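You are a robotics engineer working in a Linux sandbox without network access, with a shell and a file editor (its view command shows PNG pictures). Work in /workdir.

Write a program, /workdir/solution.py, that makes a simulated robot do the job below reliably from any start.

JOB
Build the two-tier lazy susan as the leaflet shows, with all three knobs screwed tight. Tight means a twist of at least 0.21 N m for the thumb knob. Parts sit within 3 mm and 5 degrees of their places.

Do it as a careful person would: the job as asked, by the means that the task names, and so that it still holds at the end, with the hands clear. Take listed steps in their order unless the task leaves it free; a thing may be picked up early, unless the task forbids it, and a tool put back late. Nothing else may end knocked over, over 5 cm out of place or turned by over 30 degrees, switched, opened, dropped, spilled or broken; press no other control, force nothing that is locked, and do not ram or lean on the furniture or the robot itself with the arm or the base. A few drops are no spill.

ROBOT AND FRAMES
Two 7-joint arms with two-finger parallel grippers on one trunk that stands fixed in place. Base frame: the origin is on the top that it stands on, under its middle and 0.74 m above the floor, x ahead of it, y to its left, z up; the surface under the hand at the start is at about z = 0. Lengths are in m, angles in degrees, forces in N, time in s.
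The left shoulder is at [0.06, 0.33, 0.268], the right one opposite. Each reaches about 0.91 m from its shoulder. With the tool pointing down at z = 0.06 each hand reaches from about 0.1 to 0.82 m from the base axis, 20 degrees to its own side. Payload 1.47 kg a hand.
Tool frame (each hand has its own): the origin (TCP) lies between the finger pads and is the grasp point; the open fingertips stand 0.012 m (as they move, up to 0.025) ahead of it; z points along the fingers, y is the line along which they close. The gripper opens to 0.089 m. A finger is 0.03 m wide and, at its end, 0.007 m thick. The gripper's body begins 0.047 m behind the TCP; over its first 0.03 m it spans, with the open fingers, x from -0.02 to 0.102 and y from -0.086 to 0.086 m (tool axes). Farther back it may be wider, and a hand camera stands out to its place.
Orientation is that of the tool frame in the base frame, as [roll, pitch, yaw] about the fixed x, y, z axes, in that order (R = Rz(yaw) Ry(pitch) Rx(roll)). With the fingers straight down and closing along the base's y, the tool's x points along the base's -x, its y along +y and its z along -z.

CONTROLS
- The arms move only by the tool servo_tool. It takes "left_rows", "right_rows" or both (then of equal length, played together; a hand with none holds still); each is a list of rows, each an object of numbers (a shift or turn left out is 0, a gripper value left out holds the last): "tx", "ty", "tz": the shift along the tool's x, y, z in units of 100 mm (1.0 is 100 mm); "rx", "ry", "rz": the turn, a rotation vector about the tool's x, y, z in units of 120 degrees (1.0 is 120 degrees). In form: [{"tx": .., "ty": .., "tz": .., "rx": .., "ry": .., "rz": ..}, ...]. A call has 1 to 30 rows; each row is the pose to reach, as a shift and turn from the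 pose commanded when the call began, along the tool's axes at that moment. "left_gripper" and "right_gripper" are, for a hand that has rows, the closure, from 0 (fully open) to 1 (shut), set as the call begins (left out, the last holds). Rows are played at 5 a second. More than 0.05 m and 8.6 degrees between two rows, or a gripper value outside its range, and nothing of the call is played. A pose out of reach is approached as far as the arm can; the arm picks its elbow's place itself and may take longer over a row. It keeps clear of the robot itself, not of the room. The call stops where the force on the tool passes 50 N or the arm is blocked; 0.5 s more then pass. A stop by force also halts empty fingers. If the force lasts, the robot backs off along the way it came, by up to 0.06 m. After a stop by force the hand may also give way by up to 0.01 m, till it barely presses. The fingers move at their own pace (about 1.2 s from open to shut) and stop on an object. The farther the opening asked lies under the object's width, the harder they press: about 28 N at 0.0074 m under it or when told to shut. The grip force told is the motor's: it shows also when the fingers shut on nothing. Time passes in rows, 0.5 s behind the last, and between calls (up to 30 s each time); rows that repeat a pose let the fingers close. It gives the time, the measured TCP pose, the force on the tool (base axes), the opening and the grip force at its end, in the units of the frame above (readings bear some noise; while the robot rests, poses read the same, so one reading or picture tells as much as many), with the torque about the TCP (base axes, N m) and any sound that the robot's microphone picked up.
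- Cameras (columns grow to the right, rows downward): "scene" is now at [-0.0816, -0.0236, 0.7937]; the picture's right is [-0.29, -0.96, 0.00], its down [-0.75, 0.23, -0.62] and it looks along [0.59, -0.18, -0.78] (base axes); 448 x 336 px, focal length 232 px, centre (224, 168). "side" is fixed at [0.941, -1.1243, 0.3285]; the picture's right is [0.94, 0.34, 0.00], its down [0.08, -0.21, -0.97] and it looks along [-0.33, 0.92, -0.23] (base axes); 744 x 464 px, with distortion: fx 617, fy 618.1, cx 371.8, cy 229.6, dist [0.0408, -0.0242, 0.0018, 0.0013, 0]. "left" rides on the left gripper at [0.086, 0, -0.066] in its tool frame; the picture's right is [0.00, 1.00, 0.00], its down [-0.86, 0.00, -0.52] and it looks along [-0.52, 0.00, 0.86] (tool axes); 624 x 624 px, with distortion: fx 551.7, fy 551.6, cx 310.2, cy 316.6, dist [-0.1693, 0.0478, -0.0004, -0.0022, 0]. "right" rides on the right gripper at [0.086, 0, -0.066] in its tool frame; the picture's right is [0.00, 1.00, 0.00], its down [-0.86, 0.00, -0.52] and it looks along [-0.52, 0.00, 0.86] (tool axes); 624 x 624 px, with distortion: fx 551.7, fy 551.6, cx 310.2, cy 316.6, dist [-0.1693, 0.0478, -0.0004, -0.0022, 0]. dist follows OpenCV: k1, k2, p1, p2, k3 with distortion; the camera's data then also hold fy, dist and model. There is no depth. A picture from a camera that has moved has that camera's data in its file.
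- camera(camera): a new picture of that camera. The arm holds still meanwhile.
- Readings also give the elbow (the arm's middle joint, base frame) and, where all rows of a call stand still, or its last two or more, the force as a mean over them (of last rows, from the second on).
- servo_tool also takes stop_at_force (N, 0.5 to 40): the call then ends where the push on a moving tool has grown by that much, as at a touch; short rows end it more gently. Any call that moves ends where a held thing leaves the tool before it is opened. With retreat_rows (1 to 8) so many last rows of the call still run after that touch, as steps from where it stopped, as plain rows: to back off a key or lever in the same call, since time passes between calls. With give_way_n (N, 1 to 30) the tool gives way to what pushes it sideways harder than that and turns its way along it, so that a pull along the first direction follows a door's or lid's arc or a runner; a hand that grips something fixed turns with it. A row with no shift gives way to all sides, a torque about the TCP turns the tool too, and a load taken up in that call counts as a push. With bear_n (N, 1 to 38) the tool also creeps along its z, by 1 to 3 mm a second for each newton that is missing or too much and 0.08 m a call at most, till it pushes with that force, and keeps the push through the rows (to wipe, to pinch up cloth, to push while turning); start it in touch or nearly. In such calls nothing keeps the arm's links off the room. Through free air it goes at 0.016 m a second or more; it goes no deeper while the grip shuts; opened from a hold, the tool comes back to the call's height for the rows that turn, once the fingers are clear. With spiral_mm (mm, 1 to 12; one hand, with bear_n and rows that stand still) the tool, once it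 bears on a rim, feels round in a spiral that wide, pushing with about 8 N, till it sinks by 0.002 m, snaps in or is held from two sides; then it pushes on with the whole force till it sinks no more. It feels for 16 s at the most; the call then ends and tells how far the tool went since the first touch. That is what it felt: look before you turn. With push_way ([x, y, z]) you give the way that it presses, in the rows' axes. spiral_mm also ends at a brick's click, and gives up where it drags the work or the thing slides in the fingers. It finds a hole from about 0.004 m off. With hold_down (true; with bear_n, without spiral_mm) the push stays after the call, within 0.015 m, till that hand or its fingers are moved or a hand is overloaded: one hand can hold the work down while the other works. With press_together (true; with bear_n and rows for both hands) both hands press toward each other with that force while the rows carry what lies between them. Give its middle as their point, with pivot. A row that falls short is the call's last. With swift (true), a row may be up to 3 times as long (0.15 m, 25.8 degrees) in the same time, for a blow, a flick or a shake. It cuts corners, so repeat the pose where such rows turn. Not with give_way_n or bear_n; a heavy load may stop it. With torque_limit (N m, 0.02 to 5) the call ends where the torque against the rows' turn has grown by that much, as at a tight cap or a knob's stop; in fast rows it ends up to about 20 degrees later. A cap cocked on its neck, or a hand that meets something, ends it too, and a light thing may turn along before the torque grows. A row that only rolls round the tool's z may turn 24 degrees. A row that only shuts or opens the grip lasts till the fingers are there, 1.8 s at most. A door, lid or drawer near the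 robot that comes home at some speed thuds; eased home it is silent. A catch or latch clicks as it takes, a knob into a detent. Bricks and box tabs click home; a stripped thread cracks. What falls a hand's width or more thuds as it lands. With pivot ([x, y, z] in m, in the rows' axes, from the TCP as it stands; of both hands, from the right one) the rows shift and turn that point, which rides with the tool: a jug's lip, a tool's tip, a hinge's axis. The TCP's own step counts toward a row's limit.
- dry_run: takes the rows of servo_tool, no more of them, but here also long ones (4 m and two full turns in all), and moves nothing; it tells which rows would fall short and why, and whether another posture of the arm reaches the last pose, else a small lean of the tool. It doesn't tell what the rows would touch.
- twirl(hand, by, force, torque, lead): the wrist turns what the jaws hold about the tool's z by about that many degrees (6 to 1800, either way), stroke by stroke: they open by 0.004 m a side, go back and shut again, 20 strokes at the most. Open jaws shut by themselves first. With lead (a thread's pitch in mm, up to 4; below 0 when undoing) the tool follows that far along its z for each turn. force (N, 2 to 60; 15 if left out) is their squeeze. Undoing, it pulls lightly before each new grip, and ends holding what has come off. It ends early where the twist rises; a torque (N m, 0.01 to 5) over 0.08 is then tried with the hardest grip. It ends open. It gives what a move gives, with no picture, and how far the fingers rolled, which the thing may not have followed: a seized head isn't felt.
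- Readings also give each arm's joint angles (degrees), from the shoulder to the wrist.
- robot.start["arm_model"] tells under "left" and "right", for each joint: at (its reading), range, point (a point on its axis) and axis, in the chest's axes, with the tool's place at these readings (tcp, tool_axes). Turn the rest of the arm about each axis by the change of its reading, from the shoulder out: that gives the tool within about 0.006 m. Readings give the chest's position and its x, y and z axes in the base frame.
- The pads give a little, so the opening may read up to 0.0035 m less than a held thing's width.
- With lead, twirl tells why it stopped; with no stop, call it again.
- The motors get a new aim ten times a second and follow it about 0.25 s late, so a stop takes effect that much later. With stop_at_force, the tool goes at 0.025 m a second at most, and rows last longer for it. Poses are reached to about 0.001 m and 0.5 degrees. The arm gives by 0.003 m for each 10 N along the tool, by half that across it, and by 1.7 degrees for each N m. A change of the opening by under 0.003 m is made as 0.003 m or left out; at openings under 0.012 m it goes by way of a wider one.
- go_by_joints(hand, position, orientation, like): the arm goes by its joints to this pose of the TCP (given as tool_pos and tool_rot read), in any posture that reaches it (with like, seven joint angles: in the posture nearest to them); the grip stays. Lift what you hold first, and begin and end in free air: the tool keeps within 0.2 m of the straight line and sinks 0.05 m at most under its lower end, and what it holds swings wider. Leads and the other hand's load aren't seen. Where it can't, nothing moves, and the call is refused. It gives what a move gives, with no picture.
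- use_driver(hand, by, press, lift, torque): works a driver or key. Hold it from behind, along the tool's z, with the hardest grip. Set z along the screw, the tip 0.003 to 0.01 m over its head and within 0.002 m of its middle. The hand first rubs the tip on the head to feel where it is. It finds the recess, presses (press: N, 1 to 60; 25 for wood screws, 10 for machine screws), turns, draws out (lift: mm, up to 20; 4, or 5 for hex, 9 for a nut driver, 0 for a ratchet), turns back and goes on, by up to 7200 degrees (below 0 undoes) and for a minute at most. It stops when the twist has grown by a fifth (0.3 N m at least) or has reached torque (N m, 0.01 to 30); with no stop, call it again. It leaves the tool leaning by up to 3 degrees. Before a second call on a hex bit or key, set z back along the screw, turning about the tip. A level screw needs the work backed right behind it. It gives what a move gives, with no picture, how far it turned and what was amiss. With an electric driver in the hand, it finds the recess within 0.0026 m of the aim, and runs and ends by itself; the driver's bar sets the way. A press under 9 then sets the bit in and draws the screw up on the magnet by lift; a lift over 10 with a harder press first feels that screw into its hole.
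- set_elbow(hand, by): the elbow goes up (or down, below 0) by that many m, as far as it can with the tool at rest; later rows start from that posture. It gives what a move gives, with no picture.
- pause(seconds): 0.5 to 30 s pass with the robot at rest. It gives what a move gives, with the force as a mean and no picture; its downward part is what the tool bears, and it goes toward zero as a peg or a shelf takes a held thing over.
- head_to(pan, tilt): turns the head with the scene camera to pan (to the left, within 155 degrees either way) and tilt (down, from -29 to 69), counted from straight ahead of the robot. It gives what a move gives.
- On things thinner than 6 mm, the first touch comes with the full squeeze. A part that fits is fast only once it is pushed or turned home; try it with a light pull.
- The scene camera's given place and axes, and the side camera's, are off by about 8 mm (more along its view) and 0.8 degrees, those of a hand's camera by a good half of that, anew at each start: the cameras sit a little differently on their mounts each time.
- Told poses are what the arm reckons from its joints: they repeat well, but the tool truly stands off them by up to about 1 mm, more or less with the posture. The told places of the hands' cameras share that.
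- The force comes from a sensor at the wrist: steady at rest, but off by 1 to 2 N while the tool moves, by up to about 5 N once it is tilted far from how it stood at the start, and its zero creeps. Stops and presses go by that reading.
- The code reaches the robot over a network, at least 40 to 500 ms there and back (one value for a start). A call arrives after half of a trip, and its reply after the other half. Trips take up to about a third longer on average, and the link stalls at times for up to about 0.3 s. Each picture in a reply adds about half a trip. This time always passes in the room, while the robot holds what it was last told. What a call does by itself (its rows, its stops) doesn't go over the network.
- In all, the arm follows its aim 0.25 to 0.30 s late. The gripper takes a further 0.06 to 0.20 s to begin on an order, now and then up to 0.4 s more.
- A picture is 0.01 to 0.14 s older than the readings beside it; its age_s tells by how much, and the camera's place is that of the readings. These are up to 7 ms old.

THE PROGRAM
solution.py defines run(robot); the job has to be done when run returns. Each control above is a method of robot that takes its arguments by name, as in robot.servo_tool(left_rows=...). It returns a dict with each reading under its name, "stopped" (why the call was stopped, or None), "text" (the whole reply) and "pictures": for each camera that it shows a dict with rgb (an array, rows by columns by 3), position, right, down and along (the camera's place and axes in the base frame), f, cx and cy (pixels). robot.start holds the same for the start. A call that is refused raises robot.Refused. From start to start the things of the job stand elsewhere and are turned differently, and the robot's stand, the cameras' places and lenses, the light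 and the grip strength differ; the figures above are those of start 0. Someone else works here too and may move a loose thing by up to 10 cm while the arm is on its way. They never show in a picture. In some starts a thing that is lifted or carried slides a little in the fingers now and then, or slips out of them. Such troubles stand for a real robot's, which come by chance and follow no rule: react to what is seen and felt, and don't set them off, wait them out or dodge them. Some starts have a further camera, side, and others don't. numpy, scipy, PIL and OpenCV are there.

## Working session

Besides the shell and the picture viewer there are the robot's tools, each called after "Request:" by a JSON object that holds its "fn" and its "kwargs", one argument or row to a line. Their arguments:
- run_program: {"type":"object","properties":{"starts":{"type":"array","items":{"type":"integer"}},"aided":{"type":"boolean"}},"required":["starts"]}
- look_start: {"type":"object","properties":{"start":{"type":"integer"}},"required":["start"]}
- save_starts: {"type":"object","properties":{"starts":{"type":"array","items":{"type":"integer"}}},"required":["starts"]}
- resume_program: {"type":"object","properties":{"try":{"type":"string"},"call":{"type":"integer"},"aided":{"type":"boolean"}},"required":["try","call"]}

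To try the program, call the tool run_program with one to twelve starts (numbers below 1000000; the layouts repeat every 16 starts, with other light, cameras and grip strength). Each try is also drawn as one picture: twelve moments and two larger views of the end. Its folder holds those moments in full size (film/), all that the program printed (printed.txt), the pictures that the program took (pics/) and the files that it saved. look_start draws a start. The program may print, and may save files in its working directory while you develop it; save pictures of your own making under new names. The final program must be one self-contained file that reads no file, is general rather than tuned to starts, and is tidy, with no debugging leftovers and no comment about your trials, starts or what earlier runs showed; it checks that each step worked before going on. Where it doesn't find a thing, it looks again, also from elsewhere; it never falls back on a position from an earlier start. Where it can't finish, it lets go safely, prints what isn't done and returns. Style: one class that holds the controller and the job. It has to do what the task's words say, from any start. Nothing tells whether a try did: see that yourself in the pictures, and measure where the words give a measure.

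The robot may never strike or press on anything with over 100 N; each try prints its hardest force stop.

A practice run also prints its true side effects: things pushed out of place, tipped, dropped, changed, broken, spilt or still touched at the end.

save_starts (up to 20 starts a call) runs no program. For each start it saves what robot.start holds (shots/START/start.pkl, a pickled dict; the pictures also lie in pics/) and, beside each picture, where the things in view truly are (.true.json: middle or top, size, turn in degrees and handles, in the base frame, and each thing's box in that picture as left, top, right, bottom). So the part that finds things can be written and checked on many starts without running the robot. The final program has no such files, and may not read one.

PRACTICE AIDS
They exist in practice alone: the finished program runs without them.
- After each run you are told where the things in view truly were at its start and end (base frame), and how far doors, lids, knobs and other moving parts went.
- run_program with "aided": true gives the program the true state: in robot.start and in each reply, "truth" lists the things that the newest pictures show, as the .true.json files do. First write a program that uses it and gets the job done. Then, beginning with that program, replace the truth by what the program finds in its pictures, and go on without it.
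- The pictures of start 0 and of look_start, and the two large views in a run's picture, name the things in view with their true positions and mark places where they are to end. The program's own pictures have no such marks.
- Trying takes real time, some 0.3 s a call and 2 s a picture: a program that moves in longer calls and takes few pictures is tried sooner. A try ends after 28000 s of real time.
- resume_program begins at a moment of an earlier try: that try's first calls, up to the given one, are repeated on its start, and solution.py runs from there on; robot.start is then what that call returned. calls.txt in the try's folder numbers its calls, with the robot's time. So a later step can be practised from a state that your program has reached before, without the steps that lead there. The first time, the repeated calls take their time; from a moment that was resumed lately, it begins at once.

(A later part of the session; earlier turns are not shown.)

View /workdir/runs/018_start39/film.png

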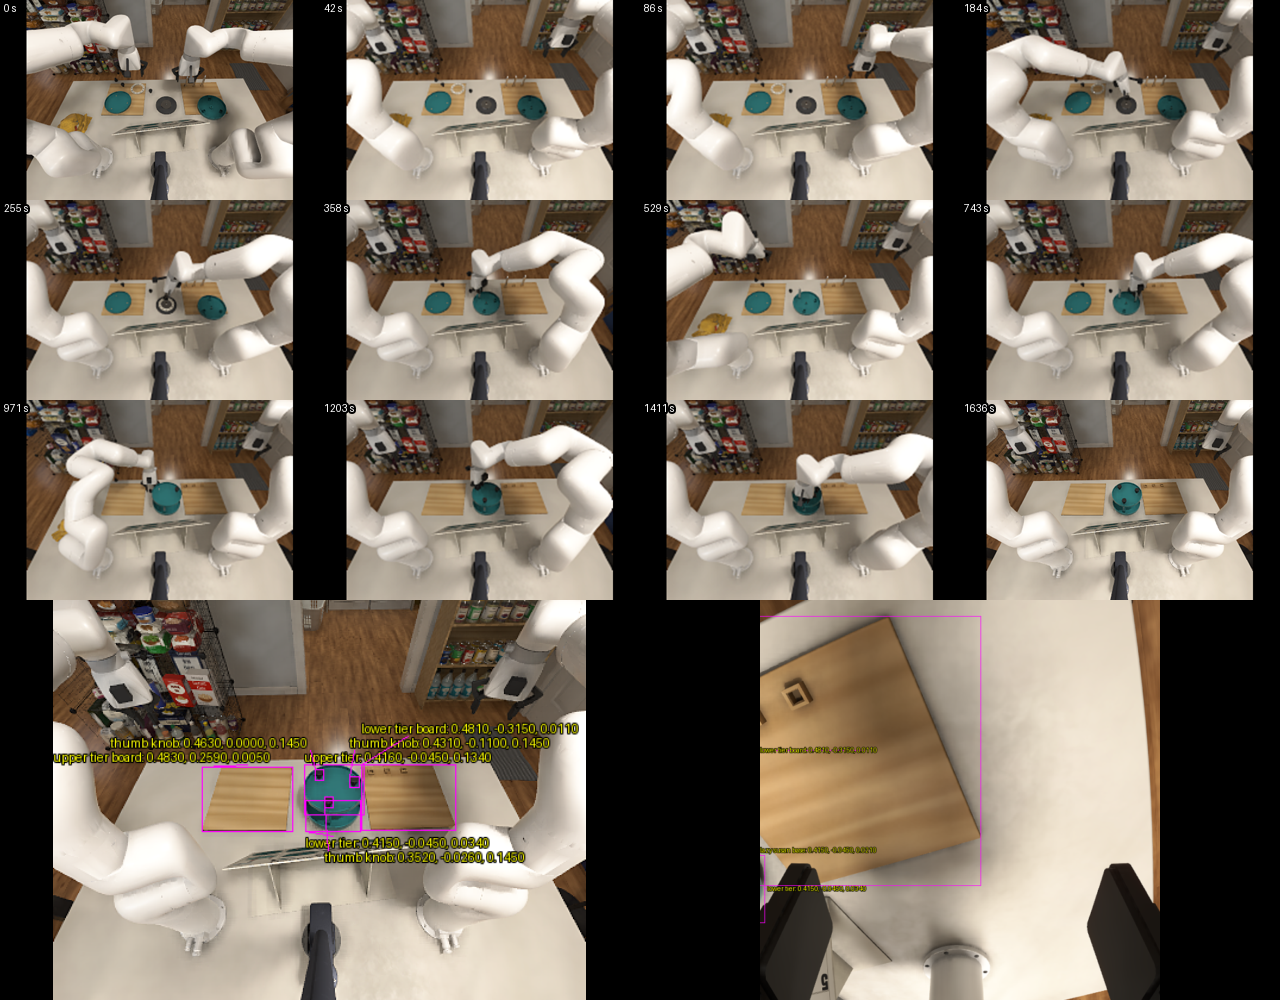

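```bash
cd /workdir && wc -l p1.py p2.py dbg.py && cat mk.sh
```

```text
  607 p1.py
 1075 p2.py
   76 dbg.py
 1758 total
cd /workdir; cat p1.py p2.py dbg.py > solution.py; python3 -c "import solution"
```

```bash
cd /workdir && sed -n 1,520p p2.py
```

```text
def leaflet_points(pose):
    return apply(pose @ LEAFLET_LEAN, grid(0, span(0.22, 4 * MM), np.arange(0, 0.315, 4 * MM)))


def find_cloth(views):
    """Points over the ground that the yellow cloth may cover."""
    points = [np.empty((0, 3))]
    for view in views:
        yellow = colour_mask(view, (36, 70), 0.62) & (view.hidden == 0)
        rows, columns = np.nonzero(cv2.morphologyEx(yellow.astype(np.uint8), cv2.MORPH_OPEN, np.ones((15, 15)))[::4, ::4])
        if len(rows):
            points += [on_plane(view, np.c_[columns, rows] * 4, 0.05) + (0, 0, 0.06)]
    return np.vstack(points)


def looks_bare(views, points):
    """Whether the pictures show an even surface without any edge under and round these points."""
    patch = np.vstack(points[::25, None] * (1, 1, 0) + grid(span(0.012, 3 * MM), span(0.012, 3 * MM), 0.005))
    shares = []
    for view in views:
        at = nearest(view, project(view, patch))
        if not view.hidden[at].any():
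            shares.append(np.mean(edge_maps(view)[(slice(None), *at)].max(0) > 190))
    return bool(shares) and np.median(shares) < 0.01


# ---------------------------------------------------------------- room to move

SIDES = {"left": 1, "right": -1}
FULL_GAP = 0.0888
UPPER_ARM, FOREARM, FULL_REACH = 0.298, 0.351, 0.644
CELL = 2 * MM


@lru_cache(maxsize=32)
def hand_points(gap):
    """Points over the fingers, the gripper's body and plug, the camera and the wrist, in the tool frame."""
    body = [((-0.022, -0.086, -0.077), (0.03, 0.086, -0.047)), ((0.03, -0.05, -0.077), (0.102, 0.05, -0.047)),
            ((-0.065, -0.028, -0.125), (-0.035, 0.028, -0.08)), ((-0.04, -0.06, -0.115), (0.115, 0.06, -0.085)),
            ((-0.05, -0.05, -0.19), (0.05, 0.05, -0.115)), ((-0.1, -0.1, -0.29), (0.1, 0.1, -0.2))]
    boxes = [(box, 7 * MM) for box in finger_boxes(gap)] + [(box, 0.012 - box[1][2] / 12) for box in body]
    return np.vstack([grid(*(np.linspace(a, b, 2 + int((b - a) / spacing)) for a, b in zip(*box)))
                      for box, spacing in boxes])


def cells(points):
    return (np.clip(points[..., 0] / CELL + 0.5, 0, 499).astype(int),
            np.clip(points[..., 1] / CELL + 500.5, 0, 999).astype(int))


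def height_map(points, margin):
    """The height of the highest point within margin of each cell of the table."""
    heights = np.full((500, 1000), -0.01, np.float32)
    np.maximum.at(heights, cells(points), points[:, 2].astype(np.float32))
    return cv2.dilate(heights, round_kernel(2 * round(margin / CELL) + 1))


def headroom(heights, tools, points, floor=0.0):
    """How far points that ride on the tool stay above a height map and a floor."""
    points = apply(tools, points)
    return (points[..., 2] - np.maximum(heights[cells(points)], floor)).min(-1)


def shoulder(hand):
    return np.array([0.06, 0.33 * SIDES[hand], 0.268])


def bearing(hand, pose):
    x, y, _ = pose[:3, 3] - shoulder(hand)
    return np.degrees(np.arctan2(y, x))


def wrist_offset(hand, tool):
    """Where the wrist stands from the shoulder at this tool pose."""
    x, y, z = (tool[:3, 3] - shoulder(hand)) @ tool[:3, :3]
    share = 1 - 0.076 / np.hypot(x, y)
    return tool[:3, :3] @ (share * x, share * y, z - 0.247)


def spare_reach(hand, tool):
    """How much farther the arm could stretch at this tool pose."""
    return FULL_REACH - norm(wrist_offset(hand, tool))


def arm_shape(hand, tool, swivel):
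    """Heading of the shoulder joint and frame of the upper arm, with the elbow swung by swivel to the right."""
    x, y, z = wrist = wrist_offset(hand, tool)
    reach = np.clip(norm(wrist), 0.1, FULL_REACH)
    bend = np.arccos((UPPER_ARM ** 2 + reach ** 2 - FOREARM ** 2) / (2 * UPPER_ARM * reach)) + 10.2 * DEG
    raised = turn("yxy", (-bend / DEG, swivel, -np.arctan2(z, np.hypot(x, y)) / DEG))
    ahead = np.arctan2(y, x) / DEG
    heading = ahead + np.arctan2(raised[1, 0], max(raised[0, 0], 0.05)) / DEG
    return heading, shift(*shoulder(hand)) @ turn("z", ahead) @ raised


def arm_room(hand, tool, swivel, leaflet):
    """How far the arm stays from the leaflet's top edge. The upper arm's housing bulges to the right."""
    heading, upper = arm_shape(hand, tool, swivel)
    shaft = apply(upper, grid(np.arange(12) * 0.025, 0, 0))
    housing = shaft[:7] - np.outer([0.075] * 5 + [0.06, 0.04], turn("z", heading)[:3, 1])
    forearm = np.linspace(apply(upper, [(0.293, 0, -0.0525)])[0], shoulder(hand) + wrist_offset(hand, tool), 12)
    radii = np.r_[0.05, 0.054, 0.058, [0.062] * 16, [0.08] * 12]
    edge = apply(leaflet @ LEAFLET_LEAN, grid(0, span(0.21, 0.015), 0.303))
    return (norm(edge[:, None] - np.vstack([housing, shaft, forearm]), axis=2) - radii).min()


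def recline(hand, tool):
    """How many degrees the upper arm leans back, which takes the elbow where no camera has looked."""
    _, upper = arm_shape(hand, tool, 0)
    return -np.arcsin(upper[0, 0]) / DEG


def reaching(hand, ahead, radius, height):
    """The tool pose that points down at this bearing and distance from the shoulder."""
    return shift(*shoulder(hand)[:2], height) @ turn("z", ahead) @ shift(radius) @ pointing_down(0)


def best_swivel(hand, leaflet):
    """The least swing of the elbow that keeps the shoulder off the leaflet over the arm's half of the table."""
    tools = [reaching(hand, ahead, 0.53, 0.04) for ahead in range(-30, 40, 15)]
    return max((0, 12, 20), key=lambda swivel: min(0.008, *(arm_room(hand, tool, swivel, leaflet) for tool in tools)))


def drawn_back(hand, tool, distance):
    return shift(*(turn("z", bearing(hand, tool)) @ shift(-distance))[:3, 3]) @ tool


def within_reach(hand, tool, spare=0.0):
    """The tool pose, drawn toward the shoulder as far as the arm needs."""
    for _ in range(3):
        tool = drawn_back(hand, tool, 1.1 * max(spare - spare_reach(hand, tool), 0))
    return tool


def pointing_down(heading, pitch=0):
    return turn("xz", (180, heading)) @ turn("y", pitch)


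def coordinates(hand, tool):
    """Position, lean and heading of the tool; the heading is unwrapped to suit the wrist's range."""
    axis = np.cross((0, 0, -1), tool[:3, 2])
    lean = axis * np.arctan2(norm(axis), -tool[2, 2]) / (norm(axis) + 1e-12)
    ahead = bearing(hand, tool)
    heading = ahead + wrap(yaw_of(twist([0, 0, 0, *-lean]) @ tool) - ahead)
    return np.r_[tool[:3, 3], lean[:2], heading * DEG]


def tool_at(place):
    return twist([*place[:5], 0]) @ pointing_down(place[5] / DEG)


def eased(way, stride):
    """Tool poses along a way of coordinates that start and end gently."""
    steps = np.diff(way, axis=0)
    lengths = np.maximum(norm(steps[:, :3], axis=1) / stride, norm(steps[:, 3:], axis=1) / (6 * DEG))
    marks = np.r_[0, np.cumsum(lengths + 1e-9)]
    count = int(marks[-1]) + 3
    progress = np.cumsum(np.minimum(np.minimum(np.arange(count) + 1, count - np.arange(count)), 3))
    places = [np.interp(progress / progress[-1] * marks[-1], marks, column) for column in np.transpose(way)]
    return [tool_at(place) for place in np.transpose(places)]


def row(step):
    values = np.r_[step[:3, 3] * 10, Rotation.from_matrix(step[:3, :3]).as_rotvec() / (120 * DEG)]
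    return dict(zip(("tx", "ty", "tz", "rx", "ry", "rz"), map(float, values)))


Grasp = namedtuple("Grasp", "tool width cost seats")
Plan = namedtuple("Plan", "cost hand kind pose grasp width target")


def grasp(tip, width, pitch=0, roll=0, spin=0, cost=0, seats=True):
    """A grip with the fingertips at tip (mm, in the part's frame); seats if it will do for fitting the part."""
    fingers = turn("z", spin) @ shift(*np.multiply(tip, MM)) @ pointing_down(0, pitch) @ turn("z", roll)
    return Grasp(fingers @ shift(z=-fingertip(width * MM)), width * MM, cost, seats)


GRASPS = {
    "ring": [grasp((0, 46 * side, 2.5), 18, pitch) for side in (1, -1) for pitch in (0, -10)],
    "lower tier": [grasp((0, 0, 5.5), 24)] + [grasp((0, 93.5 * side, 7), 3, cost=8) for side in (1, -1)],
    "post": [grasp((0, 0, 71), 12, pitch) for pitch in (0, -10, 10, 20)]
            + [grasp((6.8, 0, z), 12, -38, seats=False) for z in (62, 78)]
            + [grasp((-3, 0, z), 12, -90, seats=False) for z in (50, 25, 75)],
    "upper tier": [grasp((0, 93.5 * side, 5.5), 3, spin=60 + side * (11 + off), cost=7 * (abs(off) > 4))
                   for side in (1, -1) for off in (-54, -36, -18, -4, 0, 4, 30, 48)],
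    "knob": [grasp((0, 0, 9), 28), grasp((0, 0, 13), 28, 15), grasp((0, 0, 13), 28, -15)]
            + [grasp((0, 0, 17), 28, cost=1, seats=False), grasp((3, 0, 13.5), 28, -38, seats=False)]
            + [grasp((-7, 0, 22), 28, -85, seats=False)]
            + [grasp((-4, 0, 15), 30, -90, roll, cost=2, seats=False) for roll in (90, -90)]
            + [grasp((0, 0, 7.5), 16, 142, seats=False), grasp((0, 0, 13), 16, 180, seats=False)],
}
DISCS = ("base", "ring", "lower tier", "upper tier")
SYMMETRY = {"ring": 15, "lower tier": 15, "post": 90, "upper tier": 120, "knob": 15}
SUPPORT = {"ring": "base", "lower tier": "base", "post": "lower tier", "upper tier": "lower tier", "knob": "upper tier"}
ENTRY = {"ring": 0.006, "lower tier": 0.019, "post": 0.018, "upper tier": 0.014, "knob": 0.004}
CAUGHT = {"ring": 0.004, "lower tier": 0.008, "post": 0.008, "upper tier": 0.006, "knob": 0.0015}
NUDGES = [(0, 0, 0), (1.2, 0, 0), (0, 1.2, 0), (0, 0, 1.4), (2.7, 0, 0), (0, 0, 2.8), (4.4, 0, 0)]
BOARD_HEIGHT = 0.009
RIM_SAG = 1.8
THREAD_TRAVEL = 0.006
RELEASE_HEIGHT = {"ring": 0.003, "knob": THREAD_TRAVEL}
TIGHT, TIGHT_AIM = 0.225, 0.28
WORK_AREA = (0.56, 0.0, 0.28, 0.8)


def resting(kind, pose):
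    """The pose, raised or lowered till the part would rest on one of the boards."""
    return shift(z=BOARD_HEIGHT - apply(pose, CLOUDS[kind])[:, 2].min()) @ pose


def refit(views, kind, pose, play=0.006, extras=(), guests=(), least=0.37):
    """Pose of a part that is expected within play of pose, or None if it isn't there."""
    model = [*MODELS[kind], *extras]
    if kind in DISCS:
        found, quality, _ = fit_disc(views, model, pose, play, guests)
        return found if quality > 0.42 else None
    near = span(min(play, 0.006), MM)
    found = search(views, model, pose, (near, near, span(play, 1.5 * MM), 0, 0, 0))
    lean = 0.2 if abs(pose[2, 2]) > 0.999 else 4
    found, _ = fit(views, model, found, (3, 3, 3, lean, lean, 8 * (kind == "post")), found @ middle_of(kind), reach=6)
    return found if edge_score(views, POST_END if kind == "post" else model, found) > least else None


def post_slide(view, pose):
    """How far a held post has slid from pose: its top face mirrors the black gripper, its sides don't."""
    heights = np.arange(0.07, 0.104, MM / 4)
    face = apply(pose, grid(0, 0, heights)) + grid(0.006, span(2 * MM, MM), 0)[:, None]
    at = nearest(view, project(view, face))
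    light = view.rgb[at].mean((0, 2))
    steps = np.flatnonzero((light[5:] < 0.65 * light[:-5]) & (view.hidden[at][2, 5:] == 0))
    return 0.0995 - heights[steps[0]] if len(steps) else 0.0


def held_post(views, hold, pads):
    slide = post_slide(views[-1], hold)
    if slide < 0.004:
        return hold
    views = [view for view in views if abs(post_slide(view, hold) - slide) < 0.002]
    leans = (0, 0, 0, span(1.5 * DEG, DEG / 4), span(6 * DEG, DEG / 4), 0)
    return search(views, MODELS["post"], hold @ shift(z=-slide), leans, pads)


def held_knob(views, hold, pads):
    slides = (span(9 * MM, MM), span(MM / 2, MM / 2), np.arange(28) * MM / 2, 0, 0, 0)
    start = search(views, MODELS["knob"], hold, slides, pads)
    slid, _ = fit(views, MODELS["knob"], start, (3, 0.5, 3, 0, 0, 0), pads, reach=3)
    return slid if norm(slid - hold) > 1.7 * MM else hold


def held_upper_tier(views, hold, pads):
    """Hanging by its rim, the tier may sink, sag, swing and spin; only its holes show the spin."""
    plain = round_solids(MODELS["upper tier"])
    holes = MODELS["upper tier"][len(plain):]

    def merit(poses):
        return 2 * edge_scores(views, plain, poses) + sum(edge_scores(views, [hole], poses) for hole in holes)

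    sunk = pads @ twist(grid(0, 0, np.arange(9) * MM, span(6 * DEG, DEG), span(2 * DEG, DEG), 0)) @ inv(pads) @ hold
    spun = np.vstack(sunk[:, None] @ twist(grid(0, 0, 0, 0, 0, span(6 * DEG, DEG / 2))))
    kept, slid = (fit(views, plain + 4 * holes, start, (0.5, 0.7, 0.7, 2, 0.5, 1), pads, reach=5)[0]
                  for start in (hold, spun[merit(spun).argmax()]))
    return slid if merit(slid[None]) > merit(kept[None]) + 0.35 else kept


def held_pose(views, kind, hold):
    """Where the carried part sits in the tool frame, given where it sat when it was gripped."""
    views = [SimpleNamespace(**{**vars(view), "pose": inv(view.tool) @ view.pose}) for view in views]
    model, pads, newest = MODELS[kind], shift(z=fingertip(views[0].gap) - 0.005), views[-1:]
    if kind == "post":
        return held_post(views, hold, pads)
    if kind == "knob":
        return held_knob(newest, hold, pads)
    if kind == "upper tier":
        return held_upper_tier(newest, hold, pads)
    slides = (span(6 * MM, 1.5 * MM), span(MM, MM), np.arange(8) * MM, span(8 * DEG, DEG), span(8 * DEG, 2 * DEG), 0)
    kept, slid = (fit(newest, model, start, (0.5, 0.7, 0.7, 2, 1, 1), pads, reach=6)
                  for start in (hold, search(newest, model, hold, slides, pads)))
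    return slid[0] if slid[1] > kept[1] + 0.15 else kept[0]


# ---------------------------------------------------------------- the robot and its job

class LazySusanBuilder:
    """Works with one arm at a time. A step that fails raises RuntimeError and is tried again."""

    def __init__(self, robot):
        self.robot = robot
        self.reading, self.tools = {}, {}
        self.note(robot.start)
        self.hand = "left"
        self.mounts = {hand: told_mount(robot.start["pictures"][hand], self.tools[hand]) for hand in SIDES}
        self.corrections = {hand: np.eye(4) for hand in SIDES}
        self.load = None
        self.axis = None
        self.inspector = None
        self.built = {kind: [] for kind in SEATS}
        self.loose = {kind: [] for kind in GRASPS}
        self.leaflet = None
        self.swivels = {"left": 12, "right": 0}
        self.clutter = np.empty((0, 3))
        self.table = None
        self.surveys = 0
        self.overview = []

    # ------------------------------------------------------------ moving

    def note(self, reply):
        self.reading = reply
        for hand in SIDES:
            rotation = Rotation.from_euler("xyz", reply[hand + "_tool_rot"], degrees=True)
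            self.tools[hand] = frame(reply[hand + "_tool_pos"], rotation)

    @property
    def tool(self):
        return self.tools[self.hand]

    @property
    def gap(self):
        return self.reading[self.hand + "_finger_gap"]

    def follow(self, poses, **options):
        """Plays the tool poses as rows; returns whether they all were played."""
        start = self.tool
        for first in range(0, len(poses), 30):
            some = poses[first:first + 30]
            rows = {self.hand + "_rows": [row(inv(start) @ pose) for pose in some]}
            self.note(self.robot.servo_tool(**rows, **options))
            if self.reading["stopped"]:
                return False
            start = some[-1]
        return True

    def glide(self, way, stride, **options):
        poses = [within_reach(self.hand, pose) for pose in eased(way, stride)]
        if not self.follow(poses + poses[-1:], **options):
            reason = self.reading["stopped"]
            if "blocked" in reason:
                reached = np.argmin([norm(pose - self.tool) for pose in poses])
                self.follow(poses[reached::-1][:4])
            raise RuntimeError(f"a move was cut short: {reason}")
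        if norm((self.tool - poses[-1])[:3, 3]) > 0.005 or angle_between(self.tool, poses[-1]) > 3:
            raise RuntimeError("the arm fell short of its aim")

    def move(self, goal):
        """A short straight move close to things, which ends if the tool meets one."""
        self.glide([coordinates(self.hand, pose) for pose in (self.tool, goal)], 0.005, stop_at_force=12)

    def obstacles(self, but=None, assembly=True):
        things = [(kind, pose) for kind, poses in self.loose.items() for pose in poses if pose is not but]
        things += [(kind, self.axis @ seat) for kind, seats in self.built.items() for seat in seats if assembly]
        return np.vstack([self.clutter] + [apply(pose, CLOUDS[kind]) for kind, pose in things])

    def clearance(self, tools):
        """How far the hand and its load stay above everything known, at these tool poses."""
        points = hand_points(round(self.gap, 3))
        if self.load:
            slid = shift(z=0.016 * (self.load.kind == "post")) @ self.load.hold
            points = np.vstack([points, apply(slid, CLOUDS[self.load.kind])])
        return headroom(height_map(self.obstacles(), 0.014), np.array(tools), points, 0.03)

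    def travel(self, goal):
        """Goes to goal on an arc over whatever is in the way; a load is kept back from the table's far edge."""
        start, end = (coordinates(self.hand, pose) for pose in (self.tool, goal))
        length = norm(end[:2] - start[:2]) + 0.1 * norm(end[3:] - start[3:])
        marks = np.linspace(0, length, 2 + int(length / 0.006))
        way = np.linspace(start, end, len(marks))
        if self.load:
            ramps = np.maximum(start[0] - 2.5 * marks, end[0] - (length - marks))
            way[:, 0] = np.minimum(way[:, 0], np.maximum(ramps, self.table.max_bound[0] - 0.11))
        needed = way[:, 2] + 0.014 - self.clearance([tool_at(place) for place in way])
        way[:, 2] = np.maximum(way[:, 2], (needed - np.abs(marks[:, None] - marks)).max(1))
        self.glide([start, *way, end], 0.022 if self.load else 0.04)

    def descend(self, depth, stride=MM, force=3.5):
        """Lowers the tool by depth or till it touches something; returns whether it touched."""
        drops = np.linspace(0, depth, 2 + int(depth / stride))[1:]
        return not self.follow([shift(z=-drop) @ self.tool for drop in drops], stop_at_force=force)

    def grip(self, gap):
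        self.follow([self.tool], **{self.hand + "_gripper": float(np.clip(1 - gap / FULL_GAP, 0, 1))})

    def room(self, hand, tool):
        return np.inf if self.leaflet is None else arm_room(hand, tool, self.swivels[hand], self.leaflet)

    def shoulder_angle(self, tool):
        return -SIDES[self.hand] * arm_shape(self.hand, tool, self.swivels[self.hand])[0]

    def set_posture(self, ahead, height):
        """Takes the arm by its joints to the working posture: elbow up, camera on the far side."""
        tool = reaching(self.hand, ahead, 0.51, height)
        first = self.shoulder_angle(tool)
        like = np.array([first, 8, -SIDES[self.hand] * ahead - first, 95, 0, 79, 0])
        self.note(self.robot.go_by_joints(hand=self.hand, position=tool[:3, 3].tolist(),
                                          orientation=[180, 0, float(ahead)], like=like.tolist()))

    def raise_elbow(self):
        """Brings the arm from its first posture to the working one."""
        x, y, z = self.tool[:3, 3]
        way = np.vstack([np.linspace((0, 0, 0), (0, 0, 0.38 - z), 6)[1:],
                         np.linspace((0, 0, 0.38 - z), (0.5 - x, 0.33 * SIDES[self.hand] - y, 0.38 - z), 16)[1:]])
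        self.follow([shift(*step) @ self.tool for step in way])
        self.set_posture(0, 0.36)

    def face(self, spot):
        """Swings the raised hand round toward spot and restores the working posture."""
        ahead = bearing(self.hand, spot)
        self.travel(reaching(self.hand, ahead, 0.51, 0.32))
        with suppress(self.robot.Refused):
            self.set_posture(ahead, 0.32)

    def park(self):
        self.face(shift(0.54, 0.5 * SIDES[self.hand]))

    def use(self, hand):
        """Makes this the working hand, with the other one parked."""
        if hand != self.hand:
            self.park()
        self.hand = hand
        if abs(self.reading[hand + "_joint angles"][0] - self.shoulder_angle(self.tool)) > 25:
            self.face(self.tool)

    # ------------------------------------------------------------ looking

    def look(self):
        picture = self.robot.camera(camera=self.hand)["pictures"][self.hand]
        view = make_view(picture, self.gap, self.mounts[self.hand], self.corrections[self.hand])
        self.tools[self.hand] = view.tool
        return view

    def look_from(self, tool):
        """A view from this tool pose, or from as near to it as reach and obstacles allow."""
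        for _ in range(2):
            tool = within_reach(self.hand, tool, 0.012)
            tool = max((drawn_back(self.hand, tool, distance) for distance in np.arange(9) * 0.008),
                       key=lambda option: min(self.room(self.hand, option), 0.01))
            tool = shift(z=max(0.022 - self.clearance(tool), 0)) @ tool
        self.travel(tool)
        return self.look()

    def look_at(self, spot, distance, heading, pitch=12):
        """A view of a spot; close to the shoulder the hand leans outward, so that the arm needn't fold up."""
        for lean in range(0, 30, 4):
            attitude = turn("yz", (lean, bearing(self.hand, spot))) @ pointing_down(heading, pitch)
            tool = shift(*(spot - attitude @ CAMERA_MOUNT @ shift(z=distance))[:3, 3]) @ attitude
            if recline(self.hand, tool) < 30:
                break
        return self.look_from(tool)

    def scan(self):
        """Views from high up along this arm's half of the table, from other places at each survey."""
        x, pitch, offset = [(0.54, 24, 0), (0.6, 12, 0.05), (0.5, 26, 0.025)][self.surveys % 3]
        self.grip(FULL_GAP)
        return [self.look_from(shift(x, y * SIDES[self.hand], 0.34) @ pointing_down(0, pitch))
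                for y in np.linspace(0.06, 0.6, 5) + offset]

    def calibrate(self, kind, pose):
        """Finds how the camera sits on this hand from views of a part from several sides."""
        sights = []
        for heading, pitch, distance in ((-85, 8, 0.3), (0, 22, 0.33), (85, 8, 0.3), (0, -5, 0.33)):
            view = self.look_at(pose, distance, heading, pitch)
            own = refit([view], kind, pose, play=0.02)
            if own is None:
                raise RuntimeError(f"the {kind} isn't where it was")
            points, uv, normals = model_edges(view, MODELS[kind], inv(view.pose) @ own)
            shown = view.hidden[nearest(view, uv)] == 0
            sights.append((view, points[shown], uv[shown], normals[shown]))

        def misfit(x):
            errors = [((pixels(view, apply(inv(view.told @ twist(x[:6])) @ pose @ twist(x[6:]), points)) - uv)
                       * normals).sum(1) for view, points, uv, normals in sights]
            return np.concatenate([*errors, x * np.repeat((200, 150, 10, 10), 3)])

        best = least_squares(misfit, np.zeros(12), x_scale=MM)
        if np.std(best.fun) > 0.8:
            raise RuntimeError(f"the views of the {kind} disagree")
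        self.corrections[self.hand] = twist(best.x[:6])

    def find_surroundings(self):
        views = []
        for hand, side in SIDES.items():
            self.use(hand)
            for y in (0.06, 0.4):
                spot = shift(0.5, (y + 0.05 * (self.surveys % 3)) * side, 0.36)
                views.append(self.look_from(spot @ pointing_down(0, -3)))
        self.leaflet = find_leaflet(views)
        if self.leaflet is None:
            raise RuntimeError("the leaflet wasn't seen")
        self.clutter = np.vstack([leaflet_points(self.leaflet), find_cloth(views)])
        self.swivels = {hand: best_swivel(hand, self.leaflet) for hand in SIDES}

    def get_ready(self):
        """Finds the obstacles, calibrates both cameras and takes stock of the parts."""
        if self.leaflet is None:
            self.find_surroundings()
        overview = []
        for hand in sorted(SIDES, key=lambda hand: hand != self.hand):
            self.use(hand)
            views = self.scan()
            self.mask_leaflet(views)
            half = (0.56, 0.3 * SIDES[hand], 0.28, 0.45)
            discs = self.find_discs(views, ("lower tier", "upper tier", "base"), half)
            if not discs:
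                raise RuntimeError(f"the {hand} camera saw no part")
            self.calibrate(*min(discs.items(), key=lambda disc: apart(disc[1], shift(0.5, half[1])) + (disc[0] == "base")))
            for view in views:
                correct_view(view, self.corrections[hand])
            overview += views
        self.take_stock(overview)
        self.table = Delaunay([pose[:2, 3] for poses in [[self.axis], *self.loose.values()] for pose in poses])
        holders = [apply(pose, cloud([solid(12, 0, 12, sides=4)], 4 * MM)) for pose in self.loose["post"]]
        self.clutter = np.vstack([self.clutter, *holders])

    def mask_leaflet(self, views):
        for view in views:
            points = leaflet_points(self.leaflet)[::7]
            ahead = apply(inv(view.pose), points)
            points = points[norm(ahead[:, :2], axis=1) < 1.1 * ahead[:, 2]]
            if len(points):
```

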